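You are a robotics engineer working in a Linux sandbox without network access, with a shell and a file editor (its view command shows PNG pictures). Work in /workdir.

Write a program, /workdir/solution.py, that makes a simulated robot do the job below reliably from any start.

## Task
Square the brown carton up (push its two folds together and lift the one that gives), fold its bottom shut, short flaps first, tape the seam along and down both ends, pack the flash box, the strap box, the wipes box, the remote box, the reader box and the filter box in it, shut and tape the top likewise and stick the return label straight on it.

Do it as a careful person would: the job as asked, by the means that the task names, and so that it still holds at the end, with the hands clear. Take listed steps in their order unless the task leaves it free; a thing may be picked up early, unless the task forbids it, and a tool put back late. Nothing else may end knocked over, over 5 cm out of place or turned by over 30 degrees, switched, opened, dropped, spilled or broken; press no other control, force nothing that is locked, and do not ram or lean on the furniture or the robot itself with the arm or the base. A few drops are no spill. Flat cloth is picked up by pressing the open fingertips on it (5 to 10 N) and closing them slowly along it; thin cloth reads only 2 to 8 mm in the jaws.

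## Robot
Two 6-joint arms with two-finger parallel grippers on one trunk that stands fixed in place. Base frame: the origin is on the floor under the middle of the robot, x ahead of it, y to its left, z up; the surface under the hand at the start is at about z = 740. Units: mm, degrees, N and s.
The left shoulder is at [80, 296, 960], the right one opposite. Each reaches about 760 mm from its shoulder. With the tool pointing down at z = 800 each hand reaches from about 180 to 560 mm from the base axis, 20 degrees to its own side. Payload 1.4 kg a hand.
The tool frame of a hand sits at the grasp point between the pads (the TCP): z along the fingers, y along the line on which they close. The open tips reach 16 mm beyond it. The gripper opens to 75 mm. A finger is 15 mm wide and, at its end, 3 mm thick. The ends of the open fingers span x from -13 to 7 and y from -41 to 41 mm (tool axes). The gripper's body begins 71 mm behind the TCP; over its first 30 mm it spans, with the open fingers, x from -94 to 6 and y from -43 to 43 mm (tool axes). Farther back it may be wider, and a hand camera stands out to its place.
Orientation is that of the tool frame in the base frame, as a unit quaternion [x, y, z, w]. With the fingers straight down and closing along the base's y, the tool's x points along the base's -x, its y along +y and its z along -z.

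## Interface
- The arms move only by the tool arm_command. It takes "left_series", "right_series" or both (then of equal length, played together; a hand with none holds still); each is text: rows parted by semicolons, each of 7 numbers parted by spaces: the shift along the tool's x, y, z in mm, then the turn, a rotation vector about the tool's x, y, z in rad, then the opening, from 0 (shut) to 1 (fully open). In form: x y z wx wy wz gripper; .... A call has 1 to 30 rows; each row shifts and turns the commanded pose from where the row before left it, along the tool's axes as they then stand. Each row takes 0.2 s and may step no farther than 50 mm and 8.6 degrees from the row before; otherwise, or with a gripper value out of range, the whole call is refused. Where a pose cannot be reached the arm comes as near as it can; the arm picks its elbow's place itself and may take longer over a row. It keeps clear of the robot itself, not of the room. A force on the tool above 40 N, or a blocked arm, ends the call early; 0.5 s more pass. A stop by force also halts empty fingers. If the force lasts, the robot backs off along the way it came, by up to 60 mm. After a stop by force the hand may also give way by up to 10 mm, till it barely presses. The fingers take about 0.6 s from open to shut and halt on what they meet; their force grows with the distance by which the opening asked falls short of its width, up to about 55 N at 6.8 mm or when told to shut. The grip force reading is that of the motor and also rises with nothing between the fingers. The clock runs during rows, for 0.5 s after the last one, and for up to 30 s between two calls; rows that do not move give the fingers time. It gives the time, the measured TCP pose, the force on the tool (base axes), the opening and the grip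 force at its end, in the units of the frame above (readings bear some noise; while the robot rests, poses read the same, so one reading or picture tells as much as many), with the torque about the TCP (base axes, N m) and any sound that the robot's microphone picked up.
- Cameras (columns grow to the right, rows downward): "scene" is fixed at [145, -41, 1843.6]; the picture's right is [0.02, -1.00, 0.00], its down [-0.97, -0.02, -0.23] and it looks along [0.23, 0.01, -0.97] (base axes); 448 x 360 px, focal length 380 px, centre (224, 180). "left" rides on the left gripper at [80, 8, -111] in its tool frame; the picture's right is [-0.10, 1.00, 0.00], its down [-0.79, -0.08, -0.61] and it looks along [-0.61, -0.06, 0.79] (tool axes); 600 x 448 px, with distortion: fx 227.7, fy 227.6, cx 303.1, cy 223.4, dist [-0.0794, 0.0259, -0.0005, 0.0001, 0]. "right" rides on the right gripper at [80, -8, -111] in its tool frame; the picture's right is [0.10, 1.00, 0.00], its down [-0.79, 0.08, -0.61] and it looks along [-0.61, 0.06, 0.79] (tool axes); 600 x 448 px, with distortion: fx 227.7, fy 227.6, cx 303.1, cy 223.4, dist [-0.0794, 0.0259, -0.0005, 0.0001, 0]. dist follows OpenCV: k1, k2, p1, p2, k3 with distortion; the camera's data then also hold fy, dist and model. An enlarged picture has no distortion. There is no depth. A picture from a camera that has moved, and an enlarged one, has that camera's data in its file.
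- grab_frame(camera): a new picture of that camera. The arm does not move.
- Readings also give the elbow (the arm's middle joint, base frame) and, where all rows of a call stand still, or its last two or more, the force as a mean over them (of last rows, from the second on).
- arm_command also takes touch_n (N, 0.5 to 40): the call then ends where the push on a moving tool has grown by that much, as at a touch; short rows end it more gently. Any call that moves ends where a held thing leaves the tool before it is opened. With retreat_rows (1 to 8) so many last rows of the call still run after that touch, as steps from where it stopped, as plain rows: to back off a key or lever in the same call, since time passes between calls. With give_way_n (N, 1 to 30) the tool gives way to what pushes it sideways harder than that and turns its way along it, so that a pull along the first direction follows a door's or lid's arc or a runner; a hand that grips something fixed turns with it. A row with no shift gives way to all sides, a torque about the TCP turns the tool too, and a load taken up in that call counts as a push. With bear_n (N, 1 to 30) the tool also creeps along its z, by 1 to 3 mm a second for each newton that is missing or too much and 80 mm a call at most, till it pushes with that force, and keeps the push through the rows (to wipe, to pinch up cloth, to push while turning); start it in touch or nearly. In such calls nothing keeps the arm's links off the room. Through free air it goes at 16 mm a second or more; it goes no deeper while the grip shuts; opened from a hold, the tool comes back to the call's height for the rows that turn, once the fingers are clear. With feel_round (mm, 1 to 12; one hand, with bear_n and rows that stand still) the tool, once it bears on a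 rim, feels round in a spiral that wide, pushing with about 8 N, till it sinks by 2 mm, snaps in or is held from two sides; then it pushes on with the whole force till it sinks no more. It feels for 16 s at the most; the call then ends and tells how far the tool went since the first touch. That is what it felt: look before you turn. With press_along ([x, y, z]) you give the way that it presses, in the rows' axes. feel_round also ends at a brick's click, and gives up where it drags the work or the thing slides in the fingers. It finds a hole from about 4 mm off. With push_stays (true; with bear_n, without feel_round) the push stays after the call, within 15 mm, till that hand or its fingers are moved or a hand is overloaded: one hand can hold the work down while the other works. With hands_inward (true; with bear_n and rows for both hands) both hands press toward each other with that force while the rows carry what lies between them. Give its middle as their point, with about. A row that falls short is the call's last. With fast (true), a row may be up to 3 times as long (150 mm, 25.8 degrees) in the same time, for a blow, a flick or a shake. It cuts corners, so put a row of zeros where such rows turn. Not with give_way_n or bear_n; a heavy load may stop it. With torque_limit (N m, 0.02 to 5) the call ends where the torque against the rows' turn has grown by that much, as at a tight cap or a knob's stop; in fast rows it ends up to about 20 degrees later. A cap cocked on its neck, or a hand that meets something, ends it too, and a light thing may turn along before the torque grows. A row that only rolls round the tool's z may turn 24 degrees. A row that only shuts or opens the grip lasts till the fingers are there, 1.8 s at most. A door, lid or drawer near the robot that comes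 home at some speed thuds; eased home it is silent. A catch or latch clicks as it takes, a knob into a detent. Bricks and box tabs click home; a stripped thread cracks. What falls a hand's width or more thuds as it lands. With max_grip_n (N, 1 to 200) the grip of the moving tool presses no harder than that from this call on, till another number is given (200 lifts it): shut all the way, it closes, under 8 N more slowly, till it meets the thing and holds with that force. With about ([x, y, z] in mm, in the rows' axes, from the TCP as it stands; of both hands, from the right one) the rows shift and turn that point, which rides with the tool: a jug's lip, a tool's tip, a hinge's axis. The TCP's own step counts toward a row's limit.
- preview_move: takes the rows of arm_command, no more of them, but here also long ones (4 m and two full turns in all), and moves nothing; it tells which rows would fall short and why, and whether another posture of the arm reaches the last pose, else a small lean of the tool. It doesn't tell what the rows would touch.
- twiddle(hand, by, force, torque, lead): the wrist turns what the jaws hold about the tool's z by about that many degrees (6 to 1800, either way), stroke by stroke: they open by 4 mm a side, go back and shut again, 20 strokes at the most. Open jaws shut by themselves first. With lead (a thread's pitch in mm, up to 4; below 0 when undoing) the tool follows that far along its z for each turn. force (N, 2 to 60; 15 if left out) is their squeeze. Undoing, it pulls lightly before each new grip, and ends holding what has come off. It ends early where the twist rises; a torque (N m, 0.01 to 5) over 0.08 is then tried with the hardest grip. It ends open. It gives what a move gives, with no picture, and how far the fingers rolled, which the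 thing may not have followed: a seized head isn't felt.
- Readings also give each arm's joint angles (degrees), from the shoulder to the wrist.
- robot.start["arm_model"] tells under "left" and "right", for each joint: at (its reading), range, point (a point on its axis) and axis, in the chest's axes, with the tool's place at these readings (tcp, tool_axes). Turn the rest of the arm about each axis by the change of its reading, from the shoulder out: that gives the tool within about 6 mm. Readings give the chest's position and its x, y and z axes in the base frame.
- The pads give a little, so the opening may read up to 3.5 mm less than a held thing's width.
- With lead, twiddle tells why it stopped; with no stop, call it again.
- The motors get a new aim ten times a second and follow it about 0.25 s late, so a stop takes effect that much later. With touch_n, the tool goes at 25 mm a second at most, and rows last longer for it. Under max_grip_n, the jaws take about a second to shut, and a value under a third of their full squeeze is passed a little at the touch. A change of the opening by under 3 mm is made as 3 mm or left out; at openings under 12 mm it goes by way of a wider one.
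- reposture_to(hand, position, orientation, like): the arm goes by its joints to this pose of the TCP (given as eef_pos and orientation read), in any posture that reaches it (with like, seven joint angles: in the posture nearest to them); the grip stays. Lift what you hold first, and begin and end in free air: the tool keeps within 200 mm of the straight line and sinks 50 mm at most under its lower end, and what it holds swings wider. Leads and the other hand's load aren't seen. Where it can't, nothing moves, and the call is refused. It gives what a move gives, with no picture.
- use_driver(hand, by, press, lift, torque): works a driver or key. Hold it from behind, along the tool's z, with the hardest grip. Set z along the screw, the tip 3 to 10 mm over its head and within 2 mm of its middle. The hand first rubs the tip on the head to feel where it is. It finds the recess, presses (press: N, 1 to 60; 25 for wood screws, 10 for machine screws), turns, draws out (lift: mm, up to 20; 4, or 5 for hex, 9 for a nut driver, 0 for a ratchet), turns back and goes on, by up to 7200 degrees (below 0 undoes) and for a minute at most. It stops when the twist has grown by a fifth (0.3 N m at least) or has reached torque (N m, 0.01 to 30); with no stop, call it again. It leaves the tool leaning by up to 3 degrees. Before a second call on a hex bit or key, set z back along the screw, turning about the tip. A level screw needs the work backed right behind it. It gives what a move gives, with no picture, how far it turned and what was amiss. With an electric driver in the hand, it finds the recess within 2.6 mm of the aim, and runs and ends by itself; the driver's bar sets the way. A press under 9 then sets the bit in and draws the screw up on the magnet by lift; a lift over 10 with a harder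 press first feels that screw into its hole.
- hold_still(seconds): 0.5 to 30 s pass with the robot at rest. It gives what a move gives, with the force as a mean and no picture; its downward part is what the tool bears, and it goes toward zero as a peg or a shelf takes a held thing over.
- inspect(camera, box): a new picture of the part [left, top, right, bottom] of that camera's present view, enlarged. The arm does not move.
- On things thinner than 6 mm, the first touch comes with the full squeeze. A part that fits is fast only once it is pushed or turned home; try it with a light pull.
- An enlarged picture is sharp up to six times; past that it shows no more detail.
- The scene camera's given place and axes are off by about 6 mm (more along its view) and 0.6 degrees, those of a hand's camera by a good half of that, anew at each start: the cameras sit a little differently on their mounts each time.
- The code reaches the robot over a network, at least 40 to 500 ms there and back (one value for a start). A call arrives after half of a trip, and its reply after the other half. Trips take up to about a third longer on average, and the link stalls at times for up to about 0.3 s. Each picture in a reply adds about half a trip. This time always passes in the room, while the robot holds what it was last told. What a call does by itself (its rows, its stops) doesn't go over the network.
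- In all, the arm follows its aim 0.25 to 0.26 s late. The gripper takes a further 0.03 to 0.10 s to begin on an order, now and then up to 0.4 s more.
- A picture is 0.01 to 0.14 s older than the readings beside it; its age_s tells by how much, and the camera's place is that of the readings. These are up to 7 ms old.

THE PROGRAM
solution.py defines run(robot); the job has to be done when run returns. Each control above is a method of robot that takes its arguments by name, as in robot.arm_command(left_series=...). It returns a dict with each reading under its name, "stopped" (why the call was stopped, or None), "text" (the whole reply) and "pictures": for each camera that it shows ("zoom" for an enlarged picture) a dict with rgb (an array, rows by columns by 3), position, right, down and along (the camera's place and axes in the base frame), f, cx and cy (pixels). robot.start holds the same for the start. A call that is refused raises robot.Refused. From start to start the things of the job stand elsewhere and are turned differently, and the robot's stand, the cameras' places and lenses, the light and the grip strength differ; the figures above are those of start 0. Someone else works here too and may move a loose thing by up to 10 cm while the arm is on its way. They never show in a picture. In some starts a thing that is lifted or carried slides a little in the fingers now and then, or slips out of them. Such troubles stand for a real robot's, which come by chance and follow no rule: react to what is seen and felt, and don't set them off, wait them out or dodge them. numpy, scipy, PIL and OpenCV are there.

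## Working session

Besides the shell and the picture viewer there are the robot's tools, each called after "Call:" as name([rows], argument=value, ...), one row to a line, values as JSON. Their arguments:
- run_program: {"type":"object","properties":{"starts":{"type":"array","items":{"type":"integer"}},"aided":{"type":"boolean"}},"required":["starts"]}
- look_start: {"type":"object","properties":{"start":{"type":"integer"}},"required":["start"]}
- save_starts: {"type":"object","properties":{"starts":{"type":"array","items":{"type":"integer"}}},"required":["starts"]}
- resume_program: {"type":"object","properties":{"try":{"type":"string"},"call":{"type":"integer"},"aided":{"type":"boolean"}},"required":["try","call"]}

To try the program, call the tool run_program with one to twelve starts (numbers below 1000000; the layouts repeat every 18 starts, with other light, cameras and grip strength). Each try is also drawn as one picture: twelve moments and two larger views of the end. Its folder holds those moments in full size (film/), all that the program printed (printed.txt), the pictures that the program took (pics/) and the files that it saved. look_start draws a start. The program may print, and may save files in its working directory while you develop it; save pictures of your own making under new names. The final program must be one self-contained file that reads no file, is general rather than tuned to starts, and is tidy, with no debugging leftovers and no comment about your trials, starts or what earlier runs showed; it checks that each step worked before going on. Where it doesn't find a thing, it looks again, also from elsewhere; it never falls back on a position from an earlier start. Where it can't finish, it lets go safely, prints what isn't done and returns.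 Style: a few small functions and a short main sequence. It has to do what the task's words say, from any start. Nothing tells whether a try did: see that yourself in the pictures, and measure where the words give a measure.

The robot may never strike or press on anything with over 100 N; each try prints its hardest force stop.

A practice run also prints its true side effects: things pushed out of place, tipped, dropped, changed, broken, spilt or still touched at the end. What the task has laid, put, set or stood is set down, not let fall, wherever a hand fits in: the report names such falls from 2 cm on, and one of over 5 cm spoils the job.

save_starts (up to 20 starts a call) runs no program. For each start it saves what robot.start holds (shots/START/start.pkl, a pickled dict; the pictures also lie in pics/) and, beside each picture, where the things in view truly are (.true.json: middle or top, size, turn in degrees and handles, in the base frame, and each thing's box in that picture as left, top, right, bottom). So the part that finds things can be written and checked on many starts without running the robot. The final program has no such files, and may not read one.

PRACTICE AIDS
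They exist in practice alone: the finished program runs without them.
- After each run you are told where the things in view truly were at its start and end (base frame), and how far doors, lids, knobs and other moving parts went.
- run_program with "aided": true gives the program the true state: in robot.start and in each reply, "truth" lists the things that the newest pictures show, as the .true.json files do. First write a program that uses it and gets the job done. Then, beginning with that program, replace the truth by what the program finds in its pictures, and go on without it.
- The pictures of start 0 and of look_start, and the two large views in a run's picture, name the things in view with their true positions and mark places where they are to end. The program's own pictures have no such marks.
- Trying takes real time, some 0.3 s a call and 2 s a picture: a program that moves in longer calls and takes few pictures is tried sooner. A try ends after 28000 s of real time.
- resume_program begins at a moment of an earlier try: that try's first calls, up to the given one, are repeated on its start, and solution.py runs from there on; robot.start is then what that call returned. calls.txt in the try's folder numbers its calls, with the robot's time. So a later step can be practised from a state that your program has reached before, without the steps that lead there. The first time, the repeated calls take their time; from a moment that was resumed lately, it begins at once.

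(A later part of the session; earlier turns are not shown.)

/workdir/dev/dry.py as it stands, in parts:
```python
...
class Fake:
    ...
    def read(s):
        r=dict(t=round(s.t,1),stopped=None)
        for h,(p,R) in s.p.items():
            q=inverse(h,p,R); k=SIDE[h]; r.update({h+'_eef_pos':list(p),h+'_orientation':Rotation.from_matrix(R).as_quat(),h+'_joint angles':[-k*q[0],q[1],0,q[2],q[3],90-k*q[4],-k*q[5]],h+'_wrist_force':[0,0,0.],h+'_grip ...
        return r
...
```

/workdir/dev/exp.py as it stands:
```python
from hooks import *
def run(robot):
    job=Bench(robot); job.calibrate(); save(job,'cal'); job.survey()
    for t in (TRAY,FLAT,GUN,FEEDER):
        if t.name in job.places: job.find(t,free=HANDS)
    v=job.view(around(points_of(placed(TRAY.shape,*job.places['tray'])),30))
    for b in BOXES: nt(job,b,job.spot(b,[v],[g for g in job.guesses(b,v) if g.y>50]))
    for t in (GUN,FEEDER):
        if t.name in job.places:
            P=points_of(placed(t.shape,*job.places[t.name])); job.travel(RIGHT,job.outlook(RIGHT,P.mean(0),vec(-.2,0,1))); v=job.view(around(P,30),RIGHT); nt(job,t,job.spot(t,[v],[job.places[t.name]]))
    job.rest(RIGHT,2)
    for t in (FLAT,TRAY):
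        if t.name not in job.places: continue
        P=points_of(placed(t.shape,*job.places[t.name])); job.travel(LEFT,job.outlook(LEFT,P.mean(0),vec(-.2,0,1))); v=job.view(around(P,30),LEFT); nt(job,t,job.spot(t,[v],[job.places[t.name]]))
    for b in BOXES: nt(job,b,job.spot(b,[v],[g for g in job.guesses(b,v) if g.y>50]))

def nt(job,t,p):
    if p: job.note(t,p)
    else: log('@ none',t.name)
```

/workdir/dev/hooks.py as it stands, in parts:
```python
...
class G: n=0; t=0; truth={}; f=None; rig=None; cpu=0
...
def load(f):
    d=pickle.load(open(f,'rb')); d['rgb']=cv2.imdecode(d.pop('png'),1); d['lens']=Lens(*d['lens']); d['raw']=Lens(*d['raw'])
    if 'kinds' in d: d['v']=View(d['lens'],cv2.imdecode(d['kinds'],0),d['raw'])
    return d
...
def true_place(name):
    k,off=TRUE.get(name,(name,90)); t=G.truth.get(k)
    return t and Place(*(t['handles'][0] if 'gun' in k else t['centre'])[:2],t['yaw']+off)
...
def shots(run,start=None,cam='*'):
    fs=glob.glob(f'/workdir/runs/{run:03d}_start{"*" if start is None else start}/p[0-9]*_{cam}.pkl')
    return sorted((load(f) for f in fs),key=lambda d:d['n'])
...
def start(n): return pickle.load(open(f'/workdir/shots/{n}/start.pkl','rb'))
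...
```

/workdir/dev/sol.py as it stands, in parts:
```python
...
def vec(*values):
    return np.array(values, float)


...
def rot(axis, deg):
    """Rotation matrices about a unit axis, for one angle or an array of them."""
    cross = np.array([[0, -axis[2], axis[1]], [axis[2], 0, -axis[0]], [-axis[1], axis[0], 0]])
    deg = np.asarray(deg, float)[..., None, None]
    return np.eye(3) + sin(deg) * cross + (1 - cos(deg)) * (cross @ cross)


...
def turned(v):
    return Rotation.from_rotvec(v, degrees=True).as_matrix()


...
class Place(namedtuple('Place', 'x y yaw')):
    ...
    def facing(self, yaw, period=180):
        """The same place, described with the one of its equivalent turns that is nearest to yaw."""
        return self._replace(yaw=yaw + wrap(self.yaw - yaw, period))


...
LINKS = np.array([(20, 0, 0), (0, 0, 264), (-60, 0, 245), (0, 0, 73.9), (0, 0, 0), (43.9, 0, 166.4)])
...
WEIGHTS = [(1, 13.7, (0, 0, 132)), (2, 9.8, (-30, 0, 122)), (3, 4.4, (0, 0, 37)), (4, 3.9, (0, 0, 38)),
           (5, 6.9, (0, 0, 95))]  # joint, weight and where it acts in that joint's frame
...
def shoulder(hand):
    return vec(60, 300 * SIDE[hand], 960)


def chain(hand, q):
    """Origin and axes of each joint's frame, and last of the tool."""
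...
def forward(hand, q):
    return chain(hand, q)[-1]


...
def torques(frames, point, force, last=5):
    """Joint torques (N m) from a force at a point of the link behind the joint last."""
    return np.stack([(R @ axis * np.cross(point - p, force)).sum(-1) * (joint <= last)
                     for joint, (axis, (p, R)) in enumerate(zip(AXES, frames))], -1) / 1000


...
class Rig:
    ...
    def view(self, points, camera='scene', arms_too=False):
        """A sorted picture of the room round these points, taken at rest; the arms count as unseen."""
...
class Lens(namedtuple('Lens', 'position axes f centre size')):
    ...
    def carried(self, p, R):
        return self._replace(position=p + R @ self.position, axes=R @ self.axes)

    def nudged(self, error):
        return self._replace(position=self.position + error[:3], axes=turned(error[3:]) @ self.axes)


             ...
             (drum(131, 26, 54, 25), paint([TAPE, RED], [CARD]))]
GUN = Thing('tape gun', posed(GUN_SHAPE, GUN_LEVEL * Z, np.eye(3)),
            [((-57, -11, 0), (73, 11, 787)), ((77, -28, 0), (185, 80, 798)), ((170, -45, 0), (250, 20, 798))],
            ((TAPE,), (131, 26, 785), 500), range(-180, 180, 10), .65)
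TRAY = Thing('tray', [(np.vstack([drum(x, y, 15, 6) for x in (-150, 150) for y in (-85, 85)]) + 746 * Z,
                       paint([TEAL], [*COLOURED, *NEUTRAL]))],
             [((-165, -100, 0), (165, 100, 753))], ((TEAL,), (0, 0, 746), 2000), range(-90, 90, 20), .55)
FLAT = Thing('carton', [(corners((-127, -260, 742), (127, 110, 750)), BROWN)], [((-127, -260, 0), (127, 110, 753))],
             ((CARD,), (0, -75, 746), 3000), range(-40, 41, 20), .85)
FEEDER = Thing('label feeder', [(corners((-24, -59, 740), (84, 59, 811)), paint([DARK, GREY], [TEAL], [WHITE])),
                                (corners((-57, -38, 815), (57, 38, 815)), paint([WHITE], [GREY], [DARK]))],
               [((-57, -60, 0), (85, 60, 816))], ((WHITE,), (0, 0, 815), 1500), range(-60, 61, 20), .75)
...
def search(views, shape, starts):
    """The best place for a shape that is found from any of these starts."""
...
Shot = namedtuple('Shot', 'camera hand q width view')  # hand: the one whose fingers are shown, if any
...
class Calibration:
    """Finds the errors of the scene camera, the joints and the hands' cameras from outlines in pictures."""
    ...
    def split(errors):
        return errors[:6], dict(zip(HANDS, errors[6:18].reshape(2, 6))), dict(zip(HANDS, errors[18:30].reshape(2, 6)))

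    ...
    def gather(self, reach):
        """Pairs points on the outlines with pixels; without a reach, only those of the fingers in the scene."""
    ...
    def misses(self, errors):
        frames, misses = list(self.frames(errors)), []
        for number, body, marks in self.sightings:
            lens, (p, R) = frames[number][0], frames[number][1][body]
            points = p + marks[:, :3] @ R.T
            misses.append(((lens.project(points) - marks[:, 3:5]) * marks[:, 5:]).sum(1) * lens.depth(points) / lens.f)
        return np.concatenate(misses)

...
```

Call:
run_program(starts=[0,39,44,53,45], aided=true)

```text
start 0: the program ran to its end; ended at 209 s after 122 calls; force stops 0; side effects: none; picture: runs/092_start0/film.png
truly, at the start (base frame, mm): brown carton middle [400.0, 5.0, 742.0], turned -90.0 degrees; flash box middle [530.0, 314.0, 764.0], turned -90.0 degrees; brown carton inside top [355.0, 5.0, 818.0], turned -90.0 degrees; strap box middle [530.0, 224.0, 760.0], turned -90.0 degrees; wipes box middle [325.0, 314.0, 758.0], turned -90.0 degrees; remote box middle [317.0, 224.0, 757.0], turned -90.0 degrees; reader box middle [420.0, 224.0, 755.0], turned -90.0 degrees; filter box middle [425.0, 314.0, 754.0], turned -90.0 degrees; return label middle [474.0, -510.0, 815.0], turned -90.0 degrees; brown carton front bottom flap middle [311.0, 5.0, 742.0], turned to 0.0 degrees (shut 90.0, open 0.0); brown carton left bottom flap middle [315.0, 40.0, 748.0], turned to 0.0 degrees (shut 90.0, open 0.0); brown carton back bottom flap middle [311.0, -145.0, 751.0], turned to 0.0 degrees (shut 90.0, open 0.0); brown carton left wall middle [400.0, 40.0, 748.0], turned to 2.0 degrees (shut 90.0, open 0.0); brown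 carton back wall middle [400.0, -145.0, 751.0], turned to 178.0 degrees (shut 90.0, open 0.0); loan tray middle [425.0, 270.0, 746.0], turned -90.0 degrees; brown carton front top flap middle [489.0, 5.0, 742.0], turned to 0.0 degrees (shut 90.0, open 0.0)
truly, at the end (base frame, mm): brown carton middle [400.0, 5.0, 742.0], turned -90.0 degrees; flash box middle [530.0, 314.0, 764.0], turned -90.0 degrees; brown carton inside top [355.0, 5.0, 818.0], turned -90.0 degrees; strap box middle [530.0, 224.0, 760.0], turned -90.0 degrees; wipes box middle [325.0, 314.0, 758.0], turned -90.0 degrees; remote box middle [317.0, 224.0, 757.0], turned -90.0 degrees; reader box middle [420.0, 224.0, 755.0], turned -90.0 degrees; filter box middle [425.0, 314.0, 754.0], turned -90.0 degrees; return label middle [474.0, -510.0, 815.0], turned -90.0 degrees; loan tray middle [425.0, 270.0, 746.0], turned -90.0 degrees; brown carton left wall middle [400.0, 40.0, 748.0], turned to 2.0 degrees (shut 90.0, open 0.0); brown carton left bottom flap middle [315.0, 40.0, 748.0], turned to 0.0 degrees (shut 90.0, open 0.0); brown carton left top flap middle [485.0, 40.0, 748.0], turned to 0.0 degrees (shut 90.0, open 0.0); brown carton front bottom flap middle [311.0, 5.0, 742.0], turned to 0.0 degrees (shut 90.0, open 0.0); brown carton front top flap middle [489.0, 5.0, 742.0], turned to 0.0 degrees (shut 90.0, open 0.0); brown carton back wall middle [400.0, -145.0, 751.0], turned to 178.0 degrees (shut 90.0, open 0.0)
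truly, parts that move: brown carton front bottom flap turns from 90 (shut) to 0 (open) degrees: 0 at the start, 0 to 0 on the way, 0 at the end; brown carton left bottom flap turns from 90 (shut) to 0 (open) degrees: 0 at the start, 0 to 0 on the way, 0 at the end; brown carton back bottom flap turns from 90 (shut) to 0 (open) degrees: 0 at the start, 0 to 0 on the way, 0 at the end; brown carton left wall turns from 90 (shut) to 0 (open) degrees: 2 at the start, 2 to 2 on the way, 2 at the end; brown carton back wall turns from 90 (shut) to 0 (open) degrees: 178 at the start, 178 to 178 on the way, 178 at the end; brown carton front top flap turns from 90 (shut) to 0 (open) degrees: 0 at the start, 0 to 0 on the way, 0 at the end; brown carton left top flap turns from 90 (shut) to 0 (open) degrees: 0 at the start, 0 to 0 on the way, 0 at the end; brown carton back top flap turns from 90 (shut) to 0 (open) degrees: 0 at the start, 0 to 0 on the way, 0 at the end

start 39: the program ran to its end; ended at 220 s after 120 calls; force stops 0; side effects: none; picture: runs/092_start39/film.png
truly, at the start (base frame, mm): brown carton middle [500.0, 205.0, 742.0], turned -90.0 degrees; flash box middle [448.0, 382.0, 764.0], turned 95.0 degrees; brown carton inside top [455.0, 205.0, 818.0], turned -90.0 degrees; strap box middle [439.0, 472.0, 760.0], turned 95.0 degrees; wipes box middle [652.0, 401.0, 758.0], turned 95.0 degrees; remote box middle [651.0, 492.0, 757.0], turned 95.0 degrees; reader box middle [549.0, 482.0, 755.0], turned 95.0 degrees; filter box middle [552.0, 392.0, 754.0], turned 95.0 degrees; return label middle [574.0, -310.0, 815.0], turned -90.0 degrees; brown carton back bottom flap middle [411.0, 55.0, 751.0], turned to 0.0 degrees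 (shut 90.0, open 0.0); brown carton right bottom flap middle [415.0, 20.0, 744.0], turned to -0.0 degrees (shut 90.0, open 0.0); brown carton front bottom flap middle [411.0, 205.0, 742.0], turned to 0.0 degrees (shut 90.0, open 0.0); brown carton back wall middle [500.0, 55.0, 751.0], turned to 178.0 degrees (shut 90.0, open 0.0); brown carton left bottom flap middle [415.0, 240.0, 748.0], turned to 0.0 degrees (shut 90.0, open 0.0); brown carton left wall middle [500.0, 240.0, 748.0], turned to 2.0 degrees (shut 90.0, open 0.0); brown carton back top flap middle [589.0, 55.0, 751.0], turned to 0.0 degrees (shut 90.0, open 0.0)
truly, at the end (base frame, mm): brown carton middle [500.0, 205.0, 742.0], turned -90.0 degrees; flash box middle [448.0, 382.0, 764.0], turned 95.0 degrees; brown carton inside top [455.0, 205.0, 818.0], turned -90.0 degrees; strap box middle [439.0, 472.0, 760.0], turned 95.0 degrees; wipes box middle [652.0, 401.0, 758.0], turned 95.0 degrees; remote box middle [651.0, 492.0, 757.0], turned 95.0 degrees; reader box middle [549.0, 482.0, 755.0], turned 95.0 degrees; filter box middle [552.0, 392.0, 754.0], turned 95.0 degrees; return label middle [574.0, -310.0, 815.0], turned -90.0 degrees; brown carton left wall middle [500.0, 240.0, 748.0], turned to 2.0 degrees (shut 90.0, open 0.0); brown carton left top flap middle [585.0, 240.0, 748.0], turned to 0.0 degrees (shut 90.0, open 0.0); loan tray middle [548.0, 436.0, 746.0], turned 95.0 degrees; brown carton left bottom flap middle [415.0, 240.0, 748.0], turned to 0.0 degrees (shut 90.0, open 0.0); brown carton front top flap middle [589.0, 205.0, 742.0], turned to 0.0 degrees (shut 90.0, open 0.0); brown carton front bottom flap middle [411.0, 205.0, 742.0], turned to 0.0 degrees (shut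 90.0, open 0.0); brown carton back wall middle [500.0, 55.0, 751.0], turned to 178.0 degrees (shut 90.0, open 0.0)
truly, parts that move: brown carton back bottom flap turns from 90 (shut) to 0 (open) degrees: 0 at the start, 0 to 0 on the way, 0 at the end; brown carton right bottom flap turns from 90 (shut) to 0 (open) degrees: -0 at the start, -0 to -0 on the way, -0 at the end; brown carton front bottom flap turns from 90 (shut) to 0 (open) degrees: 0 at the start, 0 to 0 on the way, 0 at the end; brown carton back wall turns from 90 (shut) to 0 (open) degrees: 178 at the start, 178 to 178 on the way, 178 at the end; brown carton left bottom flap turns from 90 (shut) to 0 (open) degrees: 0 at the start, 0 to 0 on the way, 0 at the end; brown carton left wall turns from 90 (shut) to 0 (open) degrees: 2 at the start, 2 to 2 on the way, 2 at the end; brown carton back top flap turns from 90 (shut) to 0 (open) degrees: 0 at the start, 0 to 0 on the way, 0 at the end; brown carton left top flap turns from 90 (shut) to 0 (open) degrees: 0 at the start, 0 to 0 on the way, 0 at the end

start 44: the program ran to its end; ended at 187 s after 120 calls; force stops 0; side effects: none; picture: runs/092_start44/film.png
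truly, at the start (base frame, mm): brown carton middle [405.0, 108.0, 742.0], turned -97.0 degrees; flash box middle [597.0, 406.0, 764.0], turned -93.0 degrees; brown carton inside top [361.0, 113.0, 818.0], turned -97.0 degrees; strap box middle [592.0, 316.0, 760.0], turned -93.0 degrees; wipes box middle [392.0, 417.0, 758.0], turned -93.0 degrees; remote box middle [379.0, 328.0, 757.0], turned -93.0 degrees; reader box middle [482.0, 322.0, 755.0], turned -93.0 degrees; filter box middle [492.0, 412.0, 754.0], turned -93.0 degrees; return label middle [484.0, -455.0, 815.0], turned -90.0 degrees; brown carton back bottom flap middle [300.0, -31.0, 751.0], turned to 0.0 degrees (shut 90.0, open 0.0); brown carton back wall middle [388.0, -41.0, 751.0], turned to 178.0 degrees (shut 90.0, open 0.0); brown carton front bottom flap middle [317.0, 118.0, 742.0], turned to 0.0 degrees (shut 90.0, open 0.0); brown carton left bottom flap middle [325.0, 152.0, 748.0], turned to 0.0 degrees (shut 90.0, open 0.0); brown carton back top flap middle [476.0, -51.0, 751.0], turned to 0.0 degrees (shut 90.0, open 0.0); brown carton left wall middle [409.0, 143.0, 748.0], turned to 2.0 degrees (shut 90.0, open 0.0); brown carton front top flap middle [493.0, 97.0, 742.0], turned to 0.0 degrees (shut 90.0, open 0.0)
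truly, at the end (base frame, mm): brown carton middle [405.0, 108.0, 742.0], turned -97.0 degrees; flash box middle [597.0, 406.0, 764.0], turned -93.0 degrees; brown carton inside top [361.0, 113.0, 818.0], turned -97.0 degrees; strap box middle [592.0, 316.0, 760.0], turned -93.0 degrees; wipes box middle [392.0, 417.0, 758.0], turned -93.0 degrees; remote box middle [379.0, 328.0, 757.0], turned -93.0 degrees; reader box middle [482.0, 322.0, 755.0], turned -93.0 degrees; filter box middle [492.0, 412.0, 754.0], turned -93.0 degrees; return label middle [484.0, -455.0, 815.0], turned -90.0 degrees; loan tray middle [490.0, 368.0, 746.0], turned -93.0 degrees; brown carton left wall middle [409.0, 143.0, 748.0], turned to 2.0 degrees (shut 90.0, open 0.0); brown carton left top flap middle [494.0, 133.0, 748.0], turned to 0.0 degrees (shut 90.0, open 0.0); brown carton left bottom flap middle [325.0, 152.0, 748.0], turned to 0.0 degrees (shut 90.0, open 0.0); brown carton front top flap middle [493.0, 97.0, 742.0], turned to 0.0 degrees (shut 90.0, open 0.0); brown carton front bottom flap middle [317.0, 118.0, 742.0], turned to 0.0 degrees (shut 90.0, open 0.0); brown carton back wall middle [388.0, -41.0, 751.0], turned to 178.0 degrees (shut 90.0, open 0.0)
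truly, parts that move: brown carton back bottom flap turns from 90 (shut) to 0 (open) degrees: 0 at the start, 0 to 0 on the way, 0 at the end; brown carton back wall turns from 90 (shut) to 0 (open) degrees: 178 at the start, 178 to 178 on the way, 178 at the end; brown carton front bottom flap turns from 90 (shut) to 0 (open) degrees: 0 at the start, 0 to 0 on the way, 0 at the end; brown carton left bottom flap turns from 90 (shut) to 0 (open) degrees: 0 at the start, 0 to 0 on the way, 0 at the end; brown carton back top flap turns from 90 (shut) to 0 (open) degrees: 0 at the start, 0 to 0 on the way, 0 at the end; brown carton left wall turns from 90 (shut) to 0 (open) degrees: 2 at the start, 2 to 2 on the way, 2 at the end; brown carton front top flap turns from 90 (shut) to 0 (open) degrees: 0 at the start, 0 to 0 on the way, 0 at the end; brown carton left top flap turns from 90 (shut) to 0 (open) degrees: 0 at the start, 0 to 0 on the way, 0 at the end

start 53: the program ran to its end; ended at 212 s after 120 calls; force stops 0; side effects: none; picture: runs/092_start53/film.png
truly, at the start (base frame, mm): brown carton middle [371.0, 156.0, 742.0], turned -94.0 degrees; flash box middle [522.0, 470.0, 764.0], turned -86.0 degrees; brown carton inside top [326.0, 159.0, 818.0], turned -94.0 degrees; strap box middle [529.0, 380.0, 760.0], turned -86.0 degrees; wipes box middle [318.0, 454.0, 758.0], turned -86.0 degrees; remote box middle [317.0, 364.0, 757.0], turned -86.0 degrees; reader box middle [419.0, 372.0, 755.0], turned -86.0 degrees; filter box middle [417.0, 462.0, 754.0], turned -86.0 degrees; return label middle [423.0, -415.0, 815.0], turned -67.0 degrees; brown carton back bottom flap middle [272.0, 12.0, 751.0], turned to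 0.0 degrees (shut 90.0, open 0.0); brown carton back wall middle [361.0, 6.0, 751.0], turned to 178.0 degrees (shut 90.0, open 0.0); brown carton front bottom flap middle [282.0, 162.0, 742.0], turned to 0.0 degrees (shut 90.0, open 0.0); brown carton left bottom flap middle [288.0, 197.0, 748.0], turned to 0.0 degrees (shut 90.0, open 0.0); brown carton left wall middle [373.0, 191.0, 748.0], turned to 2.0 degrees (shut 90.0, open 0.0); brown carton back top flap middle [449.0, 0.0, 751.0], turned to 0.0 degrees (shut 90.0, open 0.0); brown carton front top flap middle [459.0, 150.0, 742.0], turned to 0.0 degrees (shut 90.0, open 0.0)
truly, at the end (base frame, mm): brown carton middle [371.0, 156.0, 742.0], turned -94.0 degrees; flash box middle [522.0, 470.0, 764.0], turned -86.0 degrees; brown carton inside top [326.0, 159.0, 818.0], turned -94.0 degrees; strap box middle [529.0, 380.0, 760.0], turned -86.0 degrees; wipes box middle [318.0, 454.0, 758.0], turned -86.0 degrees; remote box middle [317.0, 364.0, 757.0], turned -86.0 degrees; reader box middle [419.0, 372.0, 755.0], turned -86.0 degrees; filter box middle [417.0, 462.0, 754.0], turned -86.0 degrees; return label middle [423.0, -415.0, 815.0], turned -67.0 degrees; loan tray middle [421.0, 418.0, 746.0], turned -86.0 degrees; brown carton left wall middle [373.0, 191.0, 748.0], turned to 2.0 degrees (shut 90.0, open 0.0); brown carton left top flap middle [458.0, 185.0, 748.0], turned to 0.0 degrees (shut 90.0, open 0.0); brown carton left bottom flap middle [288.0, 197.0, 748.0], turned to 0.0 degrees (shut 90.0, open 0.0); brown carton front top flap middle [459.0, 150.0, 742.0], turned to 0.0 degrees (shut 90.0, open 0.0); brown carton front bottom flap middle [282.0, 162.0, 742.0], turned to 0.0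 degrees (shut 90.0, open 0.0); brown carton back wall middle [361.0, 6.0, 751.0], turned to 178.0 degrees (shut 90.0, open 0.0)
truly, parts that move: brown carton back bottom flap turns from 90 (shut) to 0 (open) degrees: 0 at the start, 0 to 0 on the way, 0 at the end; brown carton back wall turns from 90 (shut) to 0 (open) degrees: 178 at the start, 178 to 178 on the way, 178 at the end; brown carton front bottom flap turns from 90 (shut) to 0 (open) degrees: 0 at the start, 0 to 0 on the way, 0 at the end; brown carton left bottom flap turns from 90 (shut) to 0 (open) degrees: 0 at the start, 0 to 0 on the way, 0 at the end; brown carton left wall turns from 90 (shut) to 0 (open) degrees: 2 at the start, 2 to 2 on the way, 2 at the end; brown carton back top flap turns from 90 (shut) to 0 (open) degrees: 0 at the start, 0 to 0 on the way, 0 at the end; brown carton front top flap turns from 90 (shut) to 0 (open) degrees: 0 at the start, 0 to 0 on the way, 0 at the end; brown carton left top flap turns from 90 (shut) to 0 (open) degrees: 0 at the start, 0 to 0 on the way, 0 at the end

start 45: the program ran to its end; ended at 228 s after 122 calls; force stops 0; side effects: none; picture: runs/092_start45/film.png
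truly, at the start (base frame, mm): flash box middle [675.0, 360.0, 764.0], turned -88.0 degrees; brown carton inside top [499.0, 81.0, 818.0], turned -105.0 degrees; strap box middle [678.0, 270.0, 760.0], turned -88.0 degrees; wipes box middle [470.0, 352.0, 758.0], turned -88.0 degrees; remote box middle [465.0, 262.0, 757.0], turned -88.0 degrees; reader box middle [568.0, 266.0, 755.0], turned -88.0 degrees; filter box middle [570.0, 356.0, 754.0], turned -88.0 degrees; return label middle [607.0, -470.0, 815.0], turned -84.0 degrees; brown carton back bottom flap middle [418.0, -53.0, 751.0], turned to 0.0 degrees (shut 90.0, open 0.0); brown carton back wall middle [503.0, -76.0, 751.0], turned to 178.0 degrees (shut 90.0, open 0.0); brown carton front bottom flap middle [457.0, 92.0, 742.0], turned to 0.0 degrees (shut 90.0, open 0.0); brown carton left bottom flap middle [469.0, 125.0, 748.0], turned to 0.0 degrees (shut 90.0, open 0.0); brown carton back top flap middle [589.0, -99.0, 751.0], turned to 0.0 degrees (shut 90.0, open 0.0); brown carton left wall middle [551.0, 103.0, 748.0], turned to 2.0 degrees (shut 90.0, open 0.0); loan tray middle [572.0, 312.0, 746.0], turned -88.0 degrees; brown carton front top flap middle [628.0, 46.0, 742.0], turned to 0.0 degrees (shut 90.0, open 0.0)
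truly, at the end (base frame, mm): brown carton middle [542.0, 69.0, 742.0], turned -105.0 degrees; flash box middle [675.0, 360.0, 764.0], turned -88.0 degrees; brown carton inside top [499.0, 81.0, 818.0], turned -105.0 degrees; strap box middle [678.0, 270.0, 760.0], turned -88.0 degrees; wipes box middle [470.0, 352.0, 758.0], turned -88.0 degrees; remote box middle [465.0, 262.0, 757.0], turned -88.0 degrees; reader box middle [568.0, 266.0, 755.0], turned -88.0 degrees; filter box middle [570.0, 356.0, 754.0], turned -88.0 degrees; return label middle [607.0, -470.0, 815.0], turned -84.0 degrees; loan tray middle [572.0, 312.0, 746.0], turned -88.0 degrees; brown carton left bottom flap middle [469.0, 125.0, 748.0], turned to 0.0 degrees (shut 90.0, open 0.0); brown carton left wall middle [551.0, 103.0, 748.0], turned to 2.0 degrees (shut 90.0, open 0.0); brown carton front bottom flap middle [457.0, 92.0, 742.0], turned to 0.0 degrees (shut 90.0, open 0.0); brown carton left top flap middle [633.0, 81.0, 748.0], turned to 0.0 degrees (shut 90.0, open 0.0); brown carton front top flap middle [628.0, 46.0, 742.0], turned to 0.0 degrees (shut 90.0, open 0.0)
truly, parts that move: brown carton back bottom flap turns from 90 (shut) to 0 (open) degrees: 0 at the start, 0 to 0 on the way, 0 at the end; brown carton back wall turns from 90 (shut) to 0 (open) degrees: 178 at the start, 178 to 178 on the way, 178 at the end; brown carton front bottom flap turns from 90 (shut) to 0 (open) degrees: 0 at the start, 0 to 0 on the way, 0 at the end; brown carton left bottom flap turns from 90 (shut) to 0 (open) degrees: 0 at the start, 0 to 0 on the way, 0 at the end; brown carton back top flap turns from 90 (shut) to 0 (open) degrees: 0 at the start, 0 to 0 on the way, 0 at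 the end; brown carton left wall turns from 90 (shut) to 0 (open) degrees: 2 at the start, 2 to 2 on the way, 2 at the end; brown carton front top flap turns from 90 (shut) to 0 (open) degrees: 0 at the start, 0 to 0 on the way, 0 at the end; brown carton left top flap turns from 90 (shut) to 0 (open) degrees: 0 at the start, 0 to 0 on the way, 0 at the end
```

```bash
cd /workdir/runs; for d in 091*; do echo $d; grep -v '^#' $d/log.txt | sed 's/  */ /g; s/survey//;s/calibrate//;s/^@[0-9]* //' | cut -c1-230 | awk '/CAL|===|Error|File|Failed/{print "\n"$0;next}{printf "%s; ",$0}' | sed 's/\[[^]]*\] off//g'; echo; done
```

```text
091*
grep: 091*/log.txt: No such file or directory
```

```bash
cd /workdir/runs; for d in 092*; do echo $d; grep -v '^#' $d/log.txt | sed 's/  */ /g; s/survey//;s/calibrate//;s/^@[0-9]* //' | cut -c1-230 | awk '/CAL|===|Error|File|Failed/{print "\n"$0;if(/===/)on=1;next}on{printf "%s; ",$0}' | sed 's/\[[^]]*\] off//g; s/ box//g;s/tape gun/gun/g; s/label feeder/feeder/g; s/ nt / /g;s/  */ /g'; echo; done
```

```text
092_start0

CAL 1.17 106 2908 [-8.9 -2.4 9. -0.4 0.2 -0.7] [-0.2 -0.7 0.7 -1.7 -0.3 3.2] [0.3 -0.2 -0.6 0.2 0.8 -4.7] [-2.2 0.2 2.2 -0.1 -0.1 0. ] [2.6 -2.4 -0.5 0.1 0. 0.1] cpu 6

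=== cal call 102 t=169.8 cpu 17
 table [209.5 -75. -0.2] ; leaflet [642. -74. 0.] ; tray [2. -0. 0.]; carton [4.2 -2.7 0.5]; gun [2.9 -4.8 0.5]; feeder [-0.1 -5.8 0. ]; find tray [3. 0.5 0. ]; find carton [2.5 -3.1 0. ]; find gun [1.9 -4.8 0. ]; find feeder [2.4 -6.2 0. ]; flash [5.4 -0.3 1.8]; strap [5.3 -0.4 -0.5]; wipes [3.6 1.1 -0.2]; remote [2.8 0.1 -0.2]; reader [5.2 0.3 1.2]; filter [ 4.5 0.7 -89.5]; none gun; feeder [3.4 -6.2 -0.2]; carton [2.5 -7.1 0. ]; tray [-0. 3.5 0.2]; flash [3.6 3.9 1.5]; strap [3.9 2.8 0.2]; none wipes; remote [-0.1 4. 0. ]; reader [2.3 2.9 0. ]; filter [3.2 4.7 89.8]; 
092_start39

CAL 0.95 87 2546 [0.1 8.5 2.5 -0.5 1. 0.5] [-0.3 -0.7 -0.1 -1.1 -2.2 -3.4] [0.3 -0.1 -0.8 -1.2 0.7 -1.5] [3.6 0.2 3.7 -0.1 -0.2 -0.2] [0.7 -0.4 -0.4 -0.3 0. -0.5] cpu 7

=== cal call 101 t=183.9 cpu 17
 table [315. 41. 0.2] ; leaflet [745.1 137.8 0.8] ; tray [4.4 1.7 1.2]; carton [8.8 1.8 0.5]; gun [9.7 -1.3 0. ]; feeder [10.7 -5.5 -3. ]; find tray [3.4 2.7 1.2]; find carton [7.3 0.8 0.8]; find gun [10.2 -1.3 1. ]; find feeder [12.9 -3.5 0.2]; flash [4.5 1.9 4. ]; strap [4.6 2.1 1.2]; wipes [4. 5. 0.5]; remote [3.7 4.5 2. ]; none reader; filter [ 4.6 1.8 -89. ]; gun [8.2 -1.3 0.8]; none feeder; carton [ 7.8 -44.2 0. ]; none tray; none flash; strap [3.6 4. 1. ]; wipes [4.9 6.7 1.2]; none remote; reader [-99.6 -92.3 0. ]; filter [5.6 5.5 1.5]; 
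092_start44

CAL 0.99 108 3432 [9.2 6.1 10.9 -0.3 0.8 -0.4] [0.2 0.3 -0.5 1.6 -0.1 -1.3] [0.2 -0.2 -0. 1.5 0.4 -1.8] [11.7 2.2 -2.7 0.2 -0.1 0. ] [-3.4 5. -1. -0. -0.1 -0.1] cpu 7

=== cal call 101 t=157.1 cpu 18
 table [250. 30. 0.] ; leaflet [704. 48. 3.8] ; tray [-6.7 0.8 -0.5]; carton [-4. -0.9 0. ]; gun [-7.5 -0.2 -0.5]; feeder [-7.1 -2.8 -1.5]; find tray [-5.7 0.8 0. ]; find carton [-6. -2.9 0. ]; find gun [-7. -0.2 0. ]; find feeder [-6.3 -2.1 -1. ]; none flash; strap [-6.7 0.4 0. ]; wipes [-5.9 0.7 -0.5]; remote [-6.2 0.2 0.2]; none reader; filter [-6. 0.6 89.5]; gun [-6. 1.3 -0.5]; feeder [-4.3 -2.1 -0.5]; carton [9. -5.9 -3.5]; tray [-9.7 2.8 -0.2]; flash [-9.1 3.3 2.8]; strap [-9.9 4.6 -0.5]; wipes [-8. 3.9 -1. ]; remote [-8.4 3. -0.2]; reader [-8.1 3.8 0.8]; filter [-8.3 3.2 89.5]; 
092_start45

CAL 0.93 114 3956 [-3.9 -4.2 10.5 0.6 0.1 -1.1] [-0.9 -0. 0.2 1.1 0.4 1.4] [-0.4 -0.1 -0.2 4.7 2.5 2.5] [3.8 1. -1. 0.2 -0.1 -0.1] [0.3 4.1 7.8 -0. -0.1 0.3] cpu 7

=== cal call 102 t=184.2 cpu 18
 table [345. -23. -1.] ; leaflet [833.9 -4.6 -18. ] ; tray [-8.8 -8.4 -1. ]; carton [-14.5 -8.4 0. ]; gun [-19.6 -8.6 0.8]; feeder [-22.3 -9.7 -2. ]; find tray [-8.3 -7.9 -1. ]; find carton [-10.4 -9.5 -1. ]; find gun [-19.1 -7.1 -0.2]; find feeder [-21.5 -10. -0.2]; flash [-4.8 -9.9 0. ]; strap [-6. -9.8 -0.5]; wipes [-6. -5.6 -0.8]; remote [-7.2 -6. 1. ]; reader [-5.5 -8. -2. ]; filter [-5.5 -7.7 89.5]; gun [-17.6 -5.6 -0.2]; feeder [-19.5 -12.5 -0.8]; none carton; tray [-6.8 -9.9 -1. ]; flash [-4.2 -11.6 0. ]; strap [-6.8 -12.7 -1. ]; wipes [-4.7 -7.3 -1. ]; remote [-6.6 -8.2 -0.8]; reader [-5.2 -10.6 -2. ]; filter [-4. -9.8 88.8]; 
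092_start53

CAL 0.98 94 2403 [-30.1 9.9 9.5 -0.2 -0. 2.2] [2.8 -0.2 0.3 2.7 1.9 2.3] [2. -0.3 -0.6 -1.4 -0.2 1.7] [5.6 1. 0.2 0.5 -0. 0.5] [0.6 -3. 3.8 0.3 -0.5 -1.3] cpu 7

=== cal call 100 t=170.8 cpu 18
 table [202. -6.5 2. ] ; leaflet [650.2 121.1 9. ] ; tray [-17.6 11.8 3. ]; carton [-8.2 10.3 3. ]; gun [6.2 9. 1.2]; feeder [15.4 3. 2.8]; find tray [-18.1 12.8 3. ]; find carton [-9.2 9.3 2.8]; find gun [6. 9.1 3. ]; find feeder [13. 12.9 3. ]; flash [202.8 -180.5 14. ]; strap [-17.2 18.2 3.2]; wipes [-19.7 8.4 2.5]; remote [-16.4 7.8 3.2]; none reader; filter [-19.6 12.4 -85.2]; gun [6. 12.1 2. ]; feeder [9. 14.4 2.8]; none carton; tray [-20.6 13.3 2.2]; flash [-21.2 16.4 3. ]; strap [-18.9 17.3 3. ]; none wipes; remote [-19. 9.4 2.5]; reader [-18.1 12.8 3.2]; filter [-21.2 13.5 2.2]; 
```

```bash
cd /workdir/dev; cat > ca.py <<'E'
from hooks import *
import hooks
np.set_printoptions(precision=1)
def tq(h,q):
    frames=chain(h,q); return sum(torques(frames,frames[j][0]+frames[j][1]@vec(*at),-w*Z,j) for j,w,at in WEIGHTS)
def build(run,st):
    S=shots(run,st); G.truth=S[-1]['truth']; out=[]; n=pickle.load(open(f'/workdir/runs/{run:03d}_start{st}/s_cal.pk','rb'))['n']; things=[TRAY,FLAT,GUN,FEEDER]; S=[d for d in S if d['n']<n][1:]
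    for i,d in enumerate(S):
        h=None if 'finger' not in d['where'] else d['cam'] if d['cam']!='scene' else S[i+1]['cam']
        out.append(Shot(d['cam'],h,h and d['arms'][h]['joints'],h and d['arms'][h]['width'],d['v']))
    T=[true_place(t.name).facing(0) for t in things]
    c=Calibration(out,things,[search([out[k].view],t.shape,[T[k]]) for k,t in enumerate(things)]); c.T=np.array(T); return c
def solve2(c,extra=None,pin=False,rounds=(0,20,10,6,6),k=3):
    for reach in rounds:
        c.gather(reach); w=np.concatenate([np.full(len(m),np.sqrt(k/max(len(m),k))) for _,_,m in c.sightings])
        def res(x):
            m=c.misses(x)/1.5; r=[w*np.sign(m)*np.sqrt(2*np.log1p(m*m/2)),x/c.sizes]
            if pin: r.append(((c.places+x[30:42].reshape(4,3)-c.T)/(1,1,.4)).ravel())
            return np.concatenate(r)
        o=least_squares(res,c.errors,x_scale=c.sizes,max_nfev=7); c.errors=o.x
    return 2*o.cost
def show(c,cost):
    x=c.errors; print('%.0f %.2f'%(cost,np.median(abs(c.misses(x)))),x[:6],x[6:12],x[12:18],x[18:21],x[24:27],'|',(c.places+x[30:42].reshape(4,3)-c.T)[:,:2].ravel(),x[42:] if len(x)>42 else '')
if __name__=='__main__':
  for st in(0,39,44,45,53):
    c=build(92,st); show(c,solve2(c)); pickle.dump(c,open(f'c{st}.pk','wb')); show(c,solve2(c,pin=True,rounds=(6,)))
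E
python3 ca.py | sed 's/  */ /g;s/\[ /[/g'
```

```text
297 0.98 [-1.9 -3.4 9.3 -0.3 0.6 -0.6] [0. -0.4 0.2 -0.9 -0.1 3.1] [0.4 0.1 -0.8 0.2 0.8 -4.7] [-4. 0.9 7.5] [4.3 -2. -0.9] | [0.9 2.3 2.2 -1.6 2. -4.4 2.6 -4.3] 
324 1.02 [-1.1 -4.6 7.8 -0.2 0.6 -0.5] [-0. -0.4 0.4 -1. -0.2 3.1] [0.5 0.1 -0.7 0.2 0.8 -4.7] [-4.1 1. 7.2] [4.5 -2. -1. ] | [-0.2 1.6 0.9 -0.6 0.6 -1.4 1. -2.1] 
237 0.98 [-0.6 6.5 1.4 -0.4 1. 0.6] [-0. -0.8 -0.3 -0.7 -1.9 -3.4] [0.3 -0. -0.8 -1.5 0.8 -1.8] [3.2 0. 2.5] [0.4 0.5 1. ] | [2.7 4.2 4.1 0.4 9.1 -0.6 12.1 2.2] 
294 1.23 [5.6 4.2 1.8 -0.4 1.2 -0. ] [-0.6 -0.7 -0.1 -0.7 -2. -3.5] [0.6 -0.6 0. -1.3 0.7 -1.4] [3.3 -0.1 2.1] [0.5 0.4 1. ] | [1.7 -0.2 0.8 -1.5 1.5 -0.1 1.9 0.4] 
316 1.03 [4.6 5.7 10.3 -0.3 0.5 -0.2] [0.3 0.2 -0.4 1.6 -0.1 -1.3] [0.2 -0.2 -0.1 1.4 0.4 -1.9] [10.6 2. -2.4] [-3.4 4.6 -0.2] | [-7.5 1.5 -6.7 -2.1 -5.8 -0.6 -5.1 -0.7] 
384 1.07 [2.9 7.3 8.6 -0.4 0.3 -0.2] [0.6 0.1 -0.5 1.4 0. -1.1] [0.1 0.1 -0.5 1.2 0.3 -2. ] [9.8 1.9 -1.3] [-3.5 4.8 0.5] | [-3.9 1.9 -2.2 -0.9 -1.8 -0.8 -1.3 -1.4] 
308 0.90 [-4.3 -2.4 10.5 0.5 0.1 -1. ] [-0.8 -0.1 0.2 1.1 0.4 1.3] [-0.4 -0.1 -0.2 4.6 2.5 2.6] [3.5 1. -0.7] [0.5 3.5 7.8] | [-8.6 -6.6 -10.8 -6.5 -17.4 -6.5 -20.3 -9.8] 
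562 1.35 [-12.4 2.4 13.5 0.5 -0.4 -0.1] [0.3 -0.1 -0.1 1.1 0.5 1.4] [-0.1 1. -2.2 4.8 2.4 2. ] [3.2 0.7 0.6] [-0. 3.6 10.1] | [-4.7 1.7 -2.7 1. -3. -0.9 -2.9 -3.3] 
298 1.05 [-20.4 6. 6.4 -0.2 0. 1.6] [2.3 -0.1 0.2 2.8 1.8 2.3] [1.8 -0.7 0.2 -1.7 -0.2 0.5] [6.5 0.2 -0.3] [0. -0.6 4.4] | [-19.2 11. -12.5 6.7 3.2 10. 7.1 15.9] 
485 1.53 [-4.5 6.6 5.5 -0.1 -0.7 0.3] [1.4 0.4 -1.1 2.6 2.4 3. ] [0.1 -1.3 1.4 -2.3 -0.3 0.8] [5.1 -0.7 2.4] [-0.9 -0.4 5.2] | [-1.9 1.9 -0.1 -0.9 0.9 0.8 0.6 3.6] 
```

```bash
cd /workdir/dev; cat > t.py <<'E'
from ca import *
import sol
L0=sol.LINKS.copy()
class C2(Calibration):
    def frames(self, errors):
        scene, offsets, mounts = self.split(errors); e=errors[42:]
        things = [(vec(x, y, 0), rot(Z, yaw)) for x, y, yaw in self.places + errors[30:42].reshape(-1, 3)]
        tools={}
        for k,hand in enumerate(HANDS):
            q=np.array([s.q for s in self.shots if s.hand == hand]) + offsets[hand]
            if self.mode=='gear': t=tq(hand,q); q=q+e[:6]*t*vec(0,.05,.05,.5,.5,0)+e[6:]*np.tanh(t/.05)
            p,R=forward(hand,q)
            if self.mode=='chest': M=turned(e[3:6]); p=(p-960*Z)@M.T+960*Z+e[:3]; R=M@R
            if self.mode=='shift': p=p+e[3*k:3*k+3]
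            if self.mode=='tool': p=p+R@e[3*k:3*k+3]
            if self.mode=='toolrot': R=R@turned(e[3*k:3*k+3])
            if self.mode=='base6': M=turned(e[6*k+3:6*k+6]); p=(p-shoulder(hand))@M.T+shoulder(hand)+e[6*k:6*k+3]; R=M@R
            tools[hand]=zip(p,R)
        for shot in self.shots:
            tool, lens = shot.hand and next(tools[shot.hand]), shot.view.given
            yield (lens.nudged(mounts[shot.hand]).carried(*tool) if shot.camera in HANDS else lens.nudged(scene), things + [tool])
for st in(45,53,44):
  for mode,sz in dict(chest=[8,8,8,1.5,1.5,1.5],shift=[8]*6,tool=[5]*6,toolrot=[2]*6,base6=[8,8,8,1,1,1]*2,gear=[1]*12).items():
    c=pickle.load(open(f'c{st}.pk','rb')); c.__class__=C2; c.mode=mode; c.sizes=np.r_[c.sizes,sz]; c.errors=np.r_[c.errors,np.zeros(len(sz))]
    cost=solve2(c,pin=True,rounds=(6,6)); print(st,mode,'%.0f %.2f'%(cost,np.median(abs(c.misses(c.errors)))),c.errors[:6],c.errors[42:])
E
python3 t.py | sed 's/  */ /g;s/\[ /[/g'
```

```text
45 chest 301 0.89 [-2.7 -1.4 10.3 0.6 -0.2 -0.1] [11.4 -2.3 -2.2 0.2 -0.5 1. ]
45 shift 315 0.88 [1.7 0.1 12.1 0.6 0. -0.2] [7.9 0.6 2.6 17.4 -0.7 0.1]
45 tool 434 1.09 [-10.2 4.3 11.5 0.4 -0.3 0. ] [-0.3 0.2 -2.6 -0.5 0.1 6.7]
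45 toolrot 460 1.18 [-12.2 3.2 12.4 0.5 -0.4 -0. ] [0. -0.1 -0.1 0.2 0.1 -0.4]
45 base6 298 0.86 [-2.5 -0.8 10.4 0.6 -0.2 -0.1] [5.9 -1. -0.5 0.2 -0.5 0.1 17. -1. -1.4 0. -0.1 0.3]
45 gear 443 1.21 [-9. 3.3 13.4 0.5 -0.3 -0.1] [-0. -1.3 0. 0.5 0.2 0. -0. 1. -1.1 -0. -0.3 0. ]
53 chest 261 0.87 [2.9 8.6 8.4 -0.1 -0.5 -0. ] [2. 2.3 1. 0. -0.6 -2.2]
53 shift 249 0.85 [6.6 12.9 10.7 -0.2 -0.1 -0.1] [15.7 3.1 3.4 -7. -2.3 6.5]
53 tool 300 1.08 [-2.5 7.4 4.8 -0.2 -0.6 0.3] [-0.9 -0.8 1.2 -4.7 3.1 -3.4]
53 toolrot 322 1.10 [-2.2 6.6 2.9 -0.2 -0.7 0.2] [-0. 0.5 1.4 0.5 -1.1 -3. ]
53 base6 228 0.84 [3.3 11.1 7.4 -0.2 -0.4 -0.1] [13. 2.3 -1.6 0.2 -0.9 0.2 -7.6 -2.5 5.5 -0. -0.1 0. ]
53 gear 324 1.28 [-3.7 5.3 4.2 -0.1 -0.8 0.2] [0. 0.6 1.2 -0. -0.7 0. -0. -0.6 0.1 0.2 -0.1 0. ]
44 chest 294 0.94 [4.2 2.7 8.5 -0.1 0.1 -0.2] [3.8 -0.2 -1.9 0.2 -0.8 0. ]
44 shift 317 1.00 [11.2 5.8 11.9 -0.2 0.6 -0.3] [6.7 2.1 3.3 5.9 0.1 2.8]
44 tool 369 0.99 [2.3 6.4 8. -0.4 0.3 -0.1] [-1. 0.2 -2.4 -0.8 0.6 -1. ]
44 toolrot 377 1.04 [3.2 6.6 7.8 -0.4 0.3 -0.2] [0.2 -0.1 -0.4 0.1 0.1 -1. ]
44 base6 290 0.90 [4.8 3.4 9.4 -0.1 0.2 -0.3] [3.8 0.6 0.4 0.3 -0.8 0.1 4.3 0.2 -0.4 -0. -0.6 0.1]
44 gear 334 0.97 [3.2 5.6 9.6 -0.3 0.3 -0.2] [-0. -0.4 -0.9 0.1 1.5 0. -0. -0. -0.6 0.3 -0.2 0. ]
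```

```bash
cd /workdir/dev; python3 - <<'E'
s=open('t.py').read()
s=s.replace("            if self.mode=='chest'","""            if self.mode=='sep': p=forward(hand,q+e[6*k:6*k+6])[0]
            if self.mode=='alpha': p0=forward(hand,q-offsets[hand])[0]; p=p+e[0]*(p0-p)
            if self.mode=='wrist': p0=forward(hand,q-offsets[hand]*(0,0,0,1,1,1))[0]; p=p+e[0]*(p0-p)
            if self.mode=='home': q0=Arm(hand,start(self.st)).q; p=p+e[0]*(forward(hand,q0)[0]-forward(hand,q0+offsets[hand])[0])
            if self.mode=='home2': q0=Arm(hand,start(self.st)).q; p=p+e[0]*(forward(hand,q0)[0]-forward(hand,q0+offsets[hand]*(0,0,0,1,1,1))[0])
            if self.mode=='chest'""")
s=s[:s.index('for st in(45')]+'''
import functools; start=functools.cache(start)
for st in(45,53,44,39,0):
  for mode,sz in dict(shift=[8]*6,sep=[1,1,1,2.5,2.5,2.5]*2,alpha=[1],wrist=[1],home=[1],home2=[1]).items():
    c=pickle.load(open(f'c{st}.pk','rb')); c.__class__=C2; c.mode=mode; c.st=st; c.sizes=np.r_[c.sizes,sz]; c.errors=np.r_[c.errors,np.zeros(len(sz))]
    cost=solve2(c,pin=True,rounds=(6,6)); print(st,mode,'%.0f %.2f'%(cost,np.median(abs(c.misses(c.errors)))),c.errors[42:],c.errors[6:18] if len(sz)>1 else '')
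'''
open('t.py','w').write(s)
E
python3 t.py | sed 's/  */ /g;s/\[ /[/g'
```

```text
45 shift 315 0.88 [7.9 0.6 2.6 17.4 -0.7 0.1] [0. 0.1 0.3 0.9 0.4 1.2 0.5 -0.2 -0.1 4.5 2.5 2.6]
45 sep 460 1.14 [-0.3 -0.1 -0.1 0.1 0. -0.2 -0.5 0.1 -1.5 -0.1 -1.7 0. ] [0.6 -0. 0.1 0.9 0.5 1.5 0.2 0.8 -0.8 4.2 2.8 2.4]
45 alpha 480 1.19 [0.2] 
45 wrist 472 1.19 [0.3] 
45 home 444 1.17 [0.3] 
45 home2 415 1.09 [0.4] 
53 shift 249 0.85 [15.7 3.1 3.4 -7. -2.3 6.5] [0.3 -0.2 0.8 2.2 1.9 2.3 0. 0.2 0.1 -2.5 -0.1 0.5]
53 sep 348 1.12 [0.1 -0.3 -0.5 -1.7 -0.7 1.7 -0.3 -0.6 0.8 0.6 -2.3 0.8] [0.8 0.3 0.1 2.5 2.3 2.4 0. -1. 0.4 -2. 0.3 0.4]
53 alpha 331 1.19 [0.2] 
53 wrist 342 1.23 [0.3] 
53 home 316 1.08 [1.] 
53 home2 298 1.09 [1.] 
44 shift 317 1.00 [6.7 2.1 3.3 5.9 0.1 2.8] [0.2 0.4 -0.1 1.1 -0. -1.3 0.2 -0. 0.2 0.9 0.5 -1.8]
44 sep 360 1.03 [-0.6 -0.1 -0.4 -0.1 -0.2 -0.5 -0.3 -0.1 -0.2 -0.6 -0.4 0.6] [1. 0.1 -0.1 1.2 -0. -0.9 0.2 0.1 0. 1. 0.4 -2. ]
44 alpha 359 1.00 [0.6] 
44 wrist 367 1.01 [0.5] 
44 home 355 1.03 [0.5] 
44 home2 348 1.06 [0.6] 
39 shift 236 0.98 [-3.9 3. 6.3 -8.2 0.4 3.4] [-0.7 -0.2 0.2 -1.5 -1.9 -3.5 0.1 0.3 -0.6 -1.7 0.7 -1.8]
39 sep 278 1.18 [-0. -0.4 0.1 -0.1 0.1 0.3 0.1 -0.2 0. 0.2 -1.1 0. ] [-0.5 -0.5 -0. -0.9 -2. -3.4 0.3 -0.4 -0.2 -1.3 1.1 -1.4]
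39 alpha 283 1.21 [-0.] 
39 wrist 279 1.21 [0.] 
39 home 264 1.14 [-1.2] 
39 home2 268 1.11 [-1.] 
0 shift 295 0.88 [-1.7 -0.2 6.4 -1.3 3.1 0.9] [-0. 0.3 0.7 -1.8 -0.3 3.1 0.3 0.3 -0.8 0.1 0.8 -4.7]
0 sep 313 0.96 [-0.1 -0.3 0.4 -0.9 -0.2 -0.1 -0. 0.1 -0.3 0.1 -0. -0.2] [-0. -0.4 0.4 -1. -0.2 3. 0.5 0. -0.4 -0. 0.8 -4.7]
0 alpha 320 0.97 [-0.1] 
0 wrist 316 0.96 [-0.1] 
0 home 305 0.93 [0.6] 
0 home2 303 0.92 [0.5] 
```

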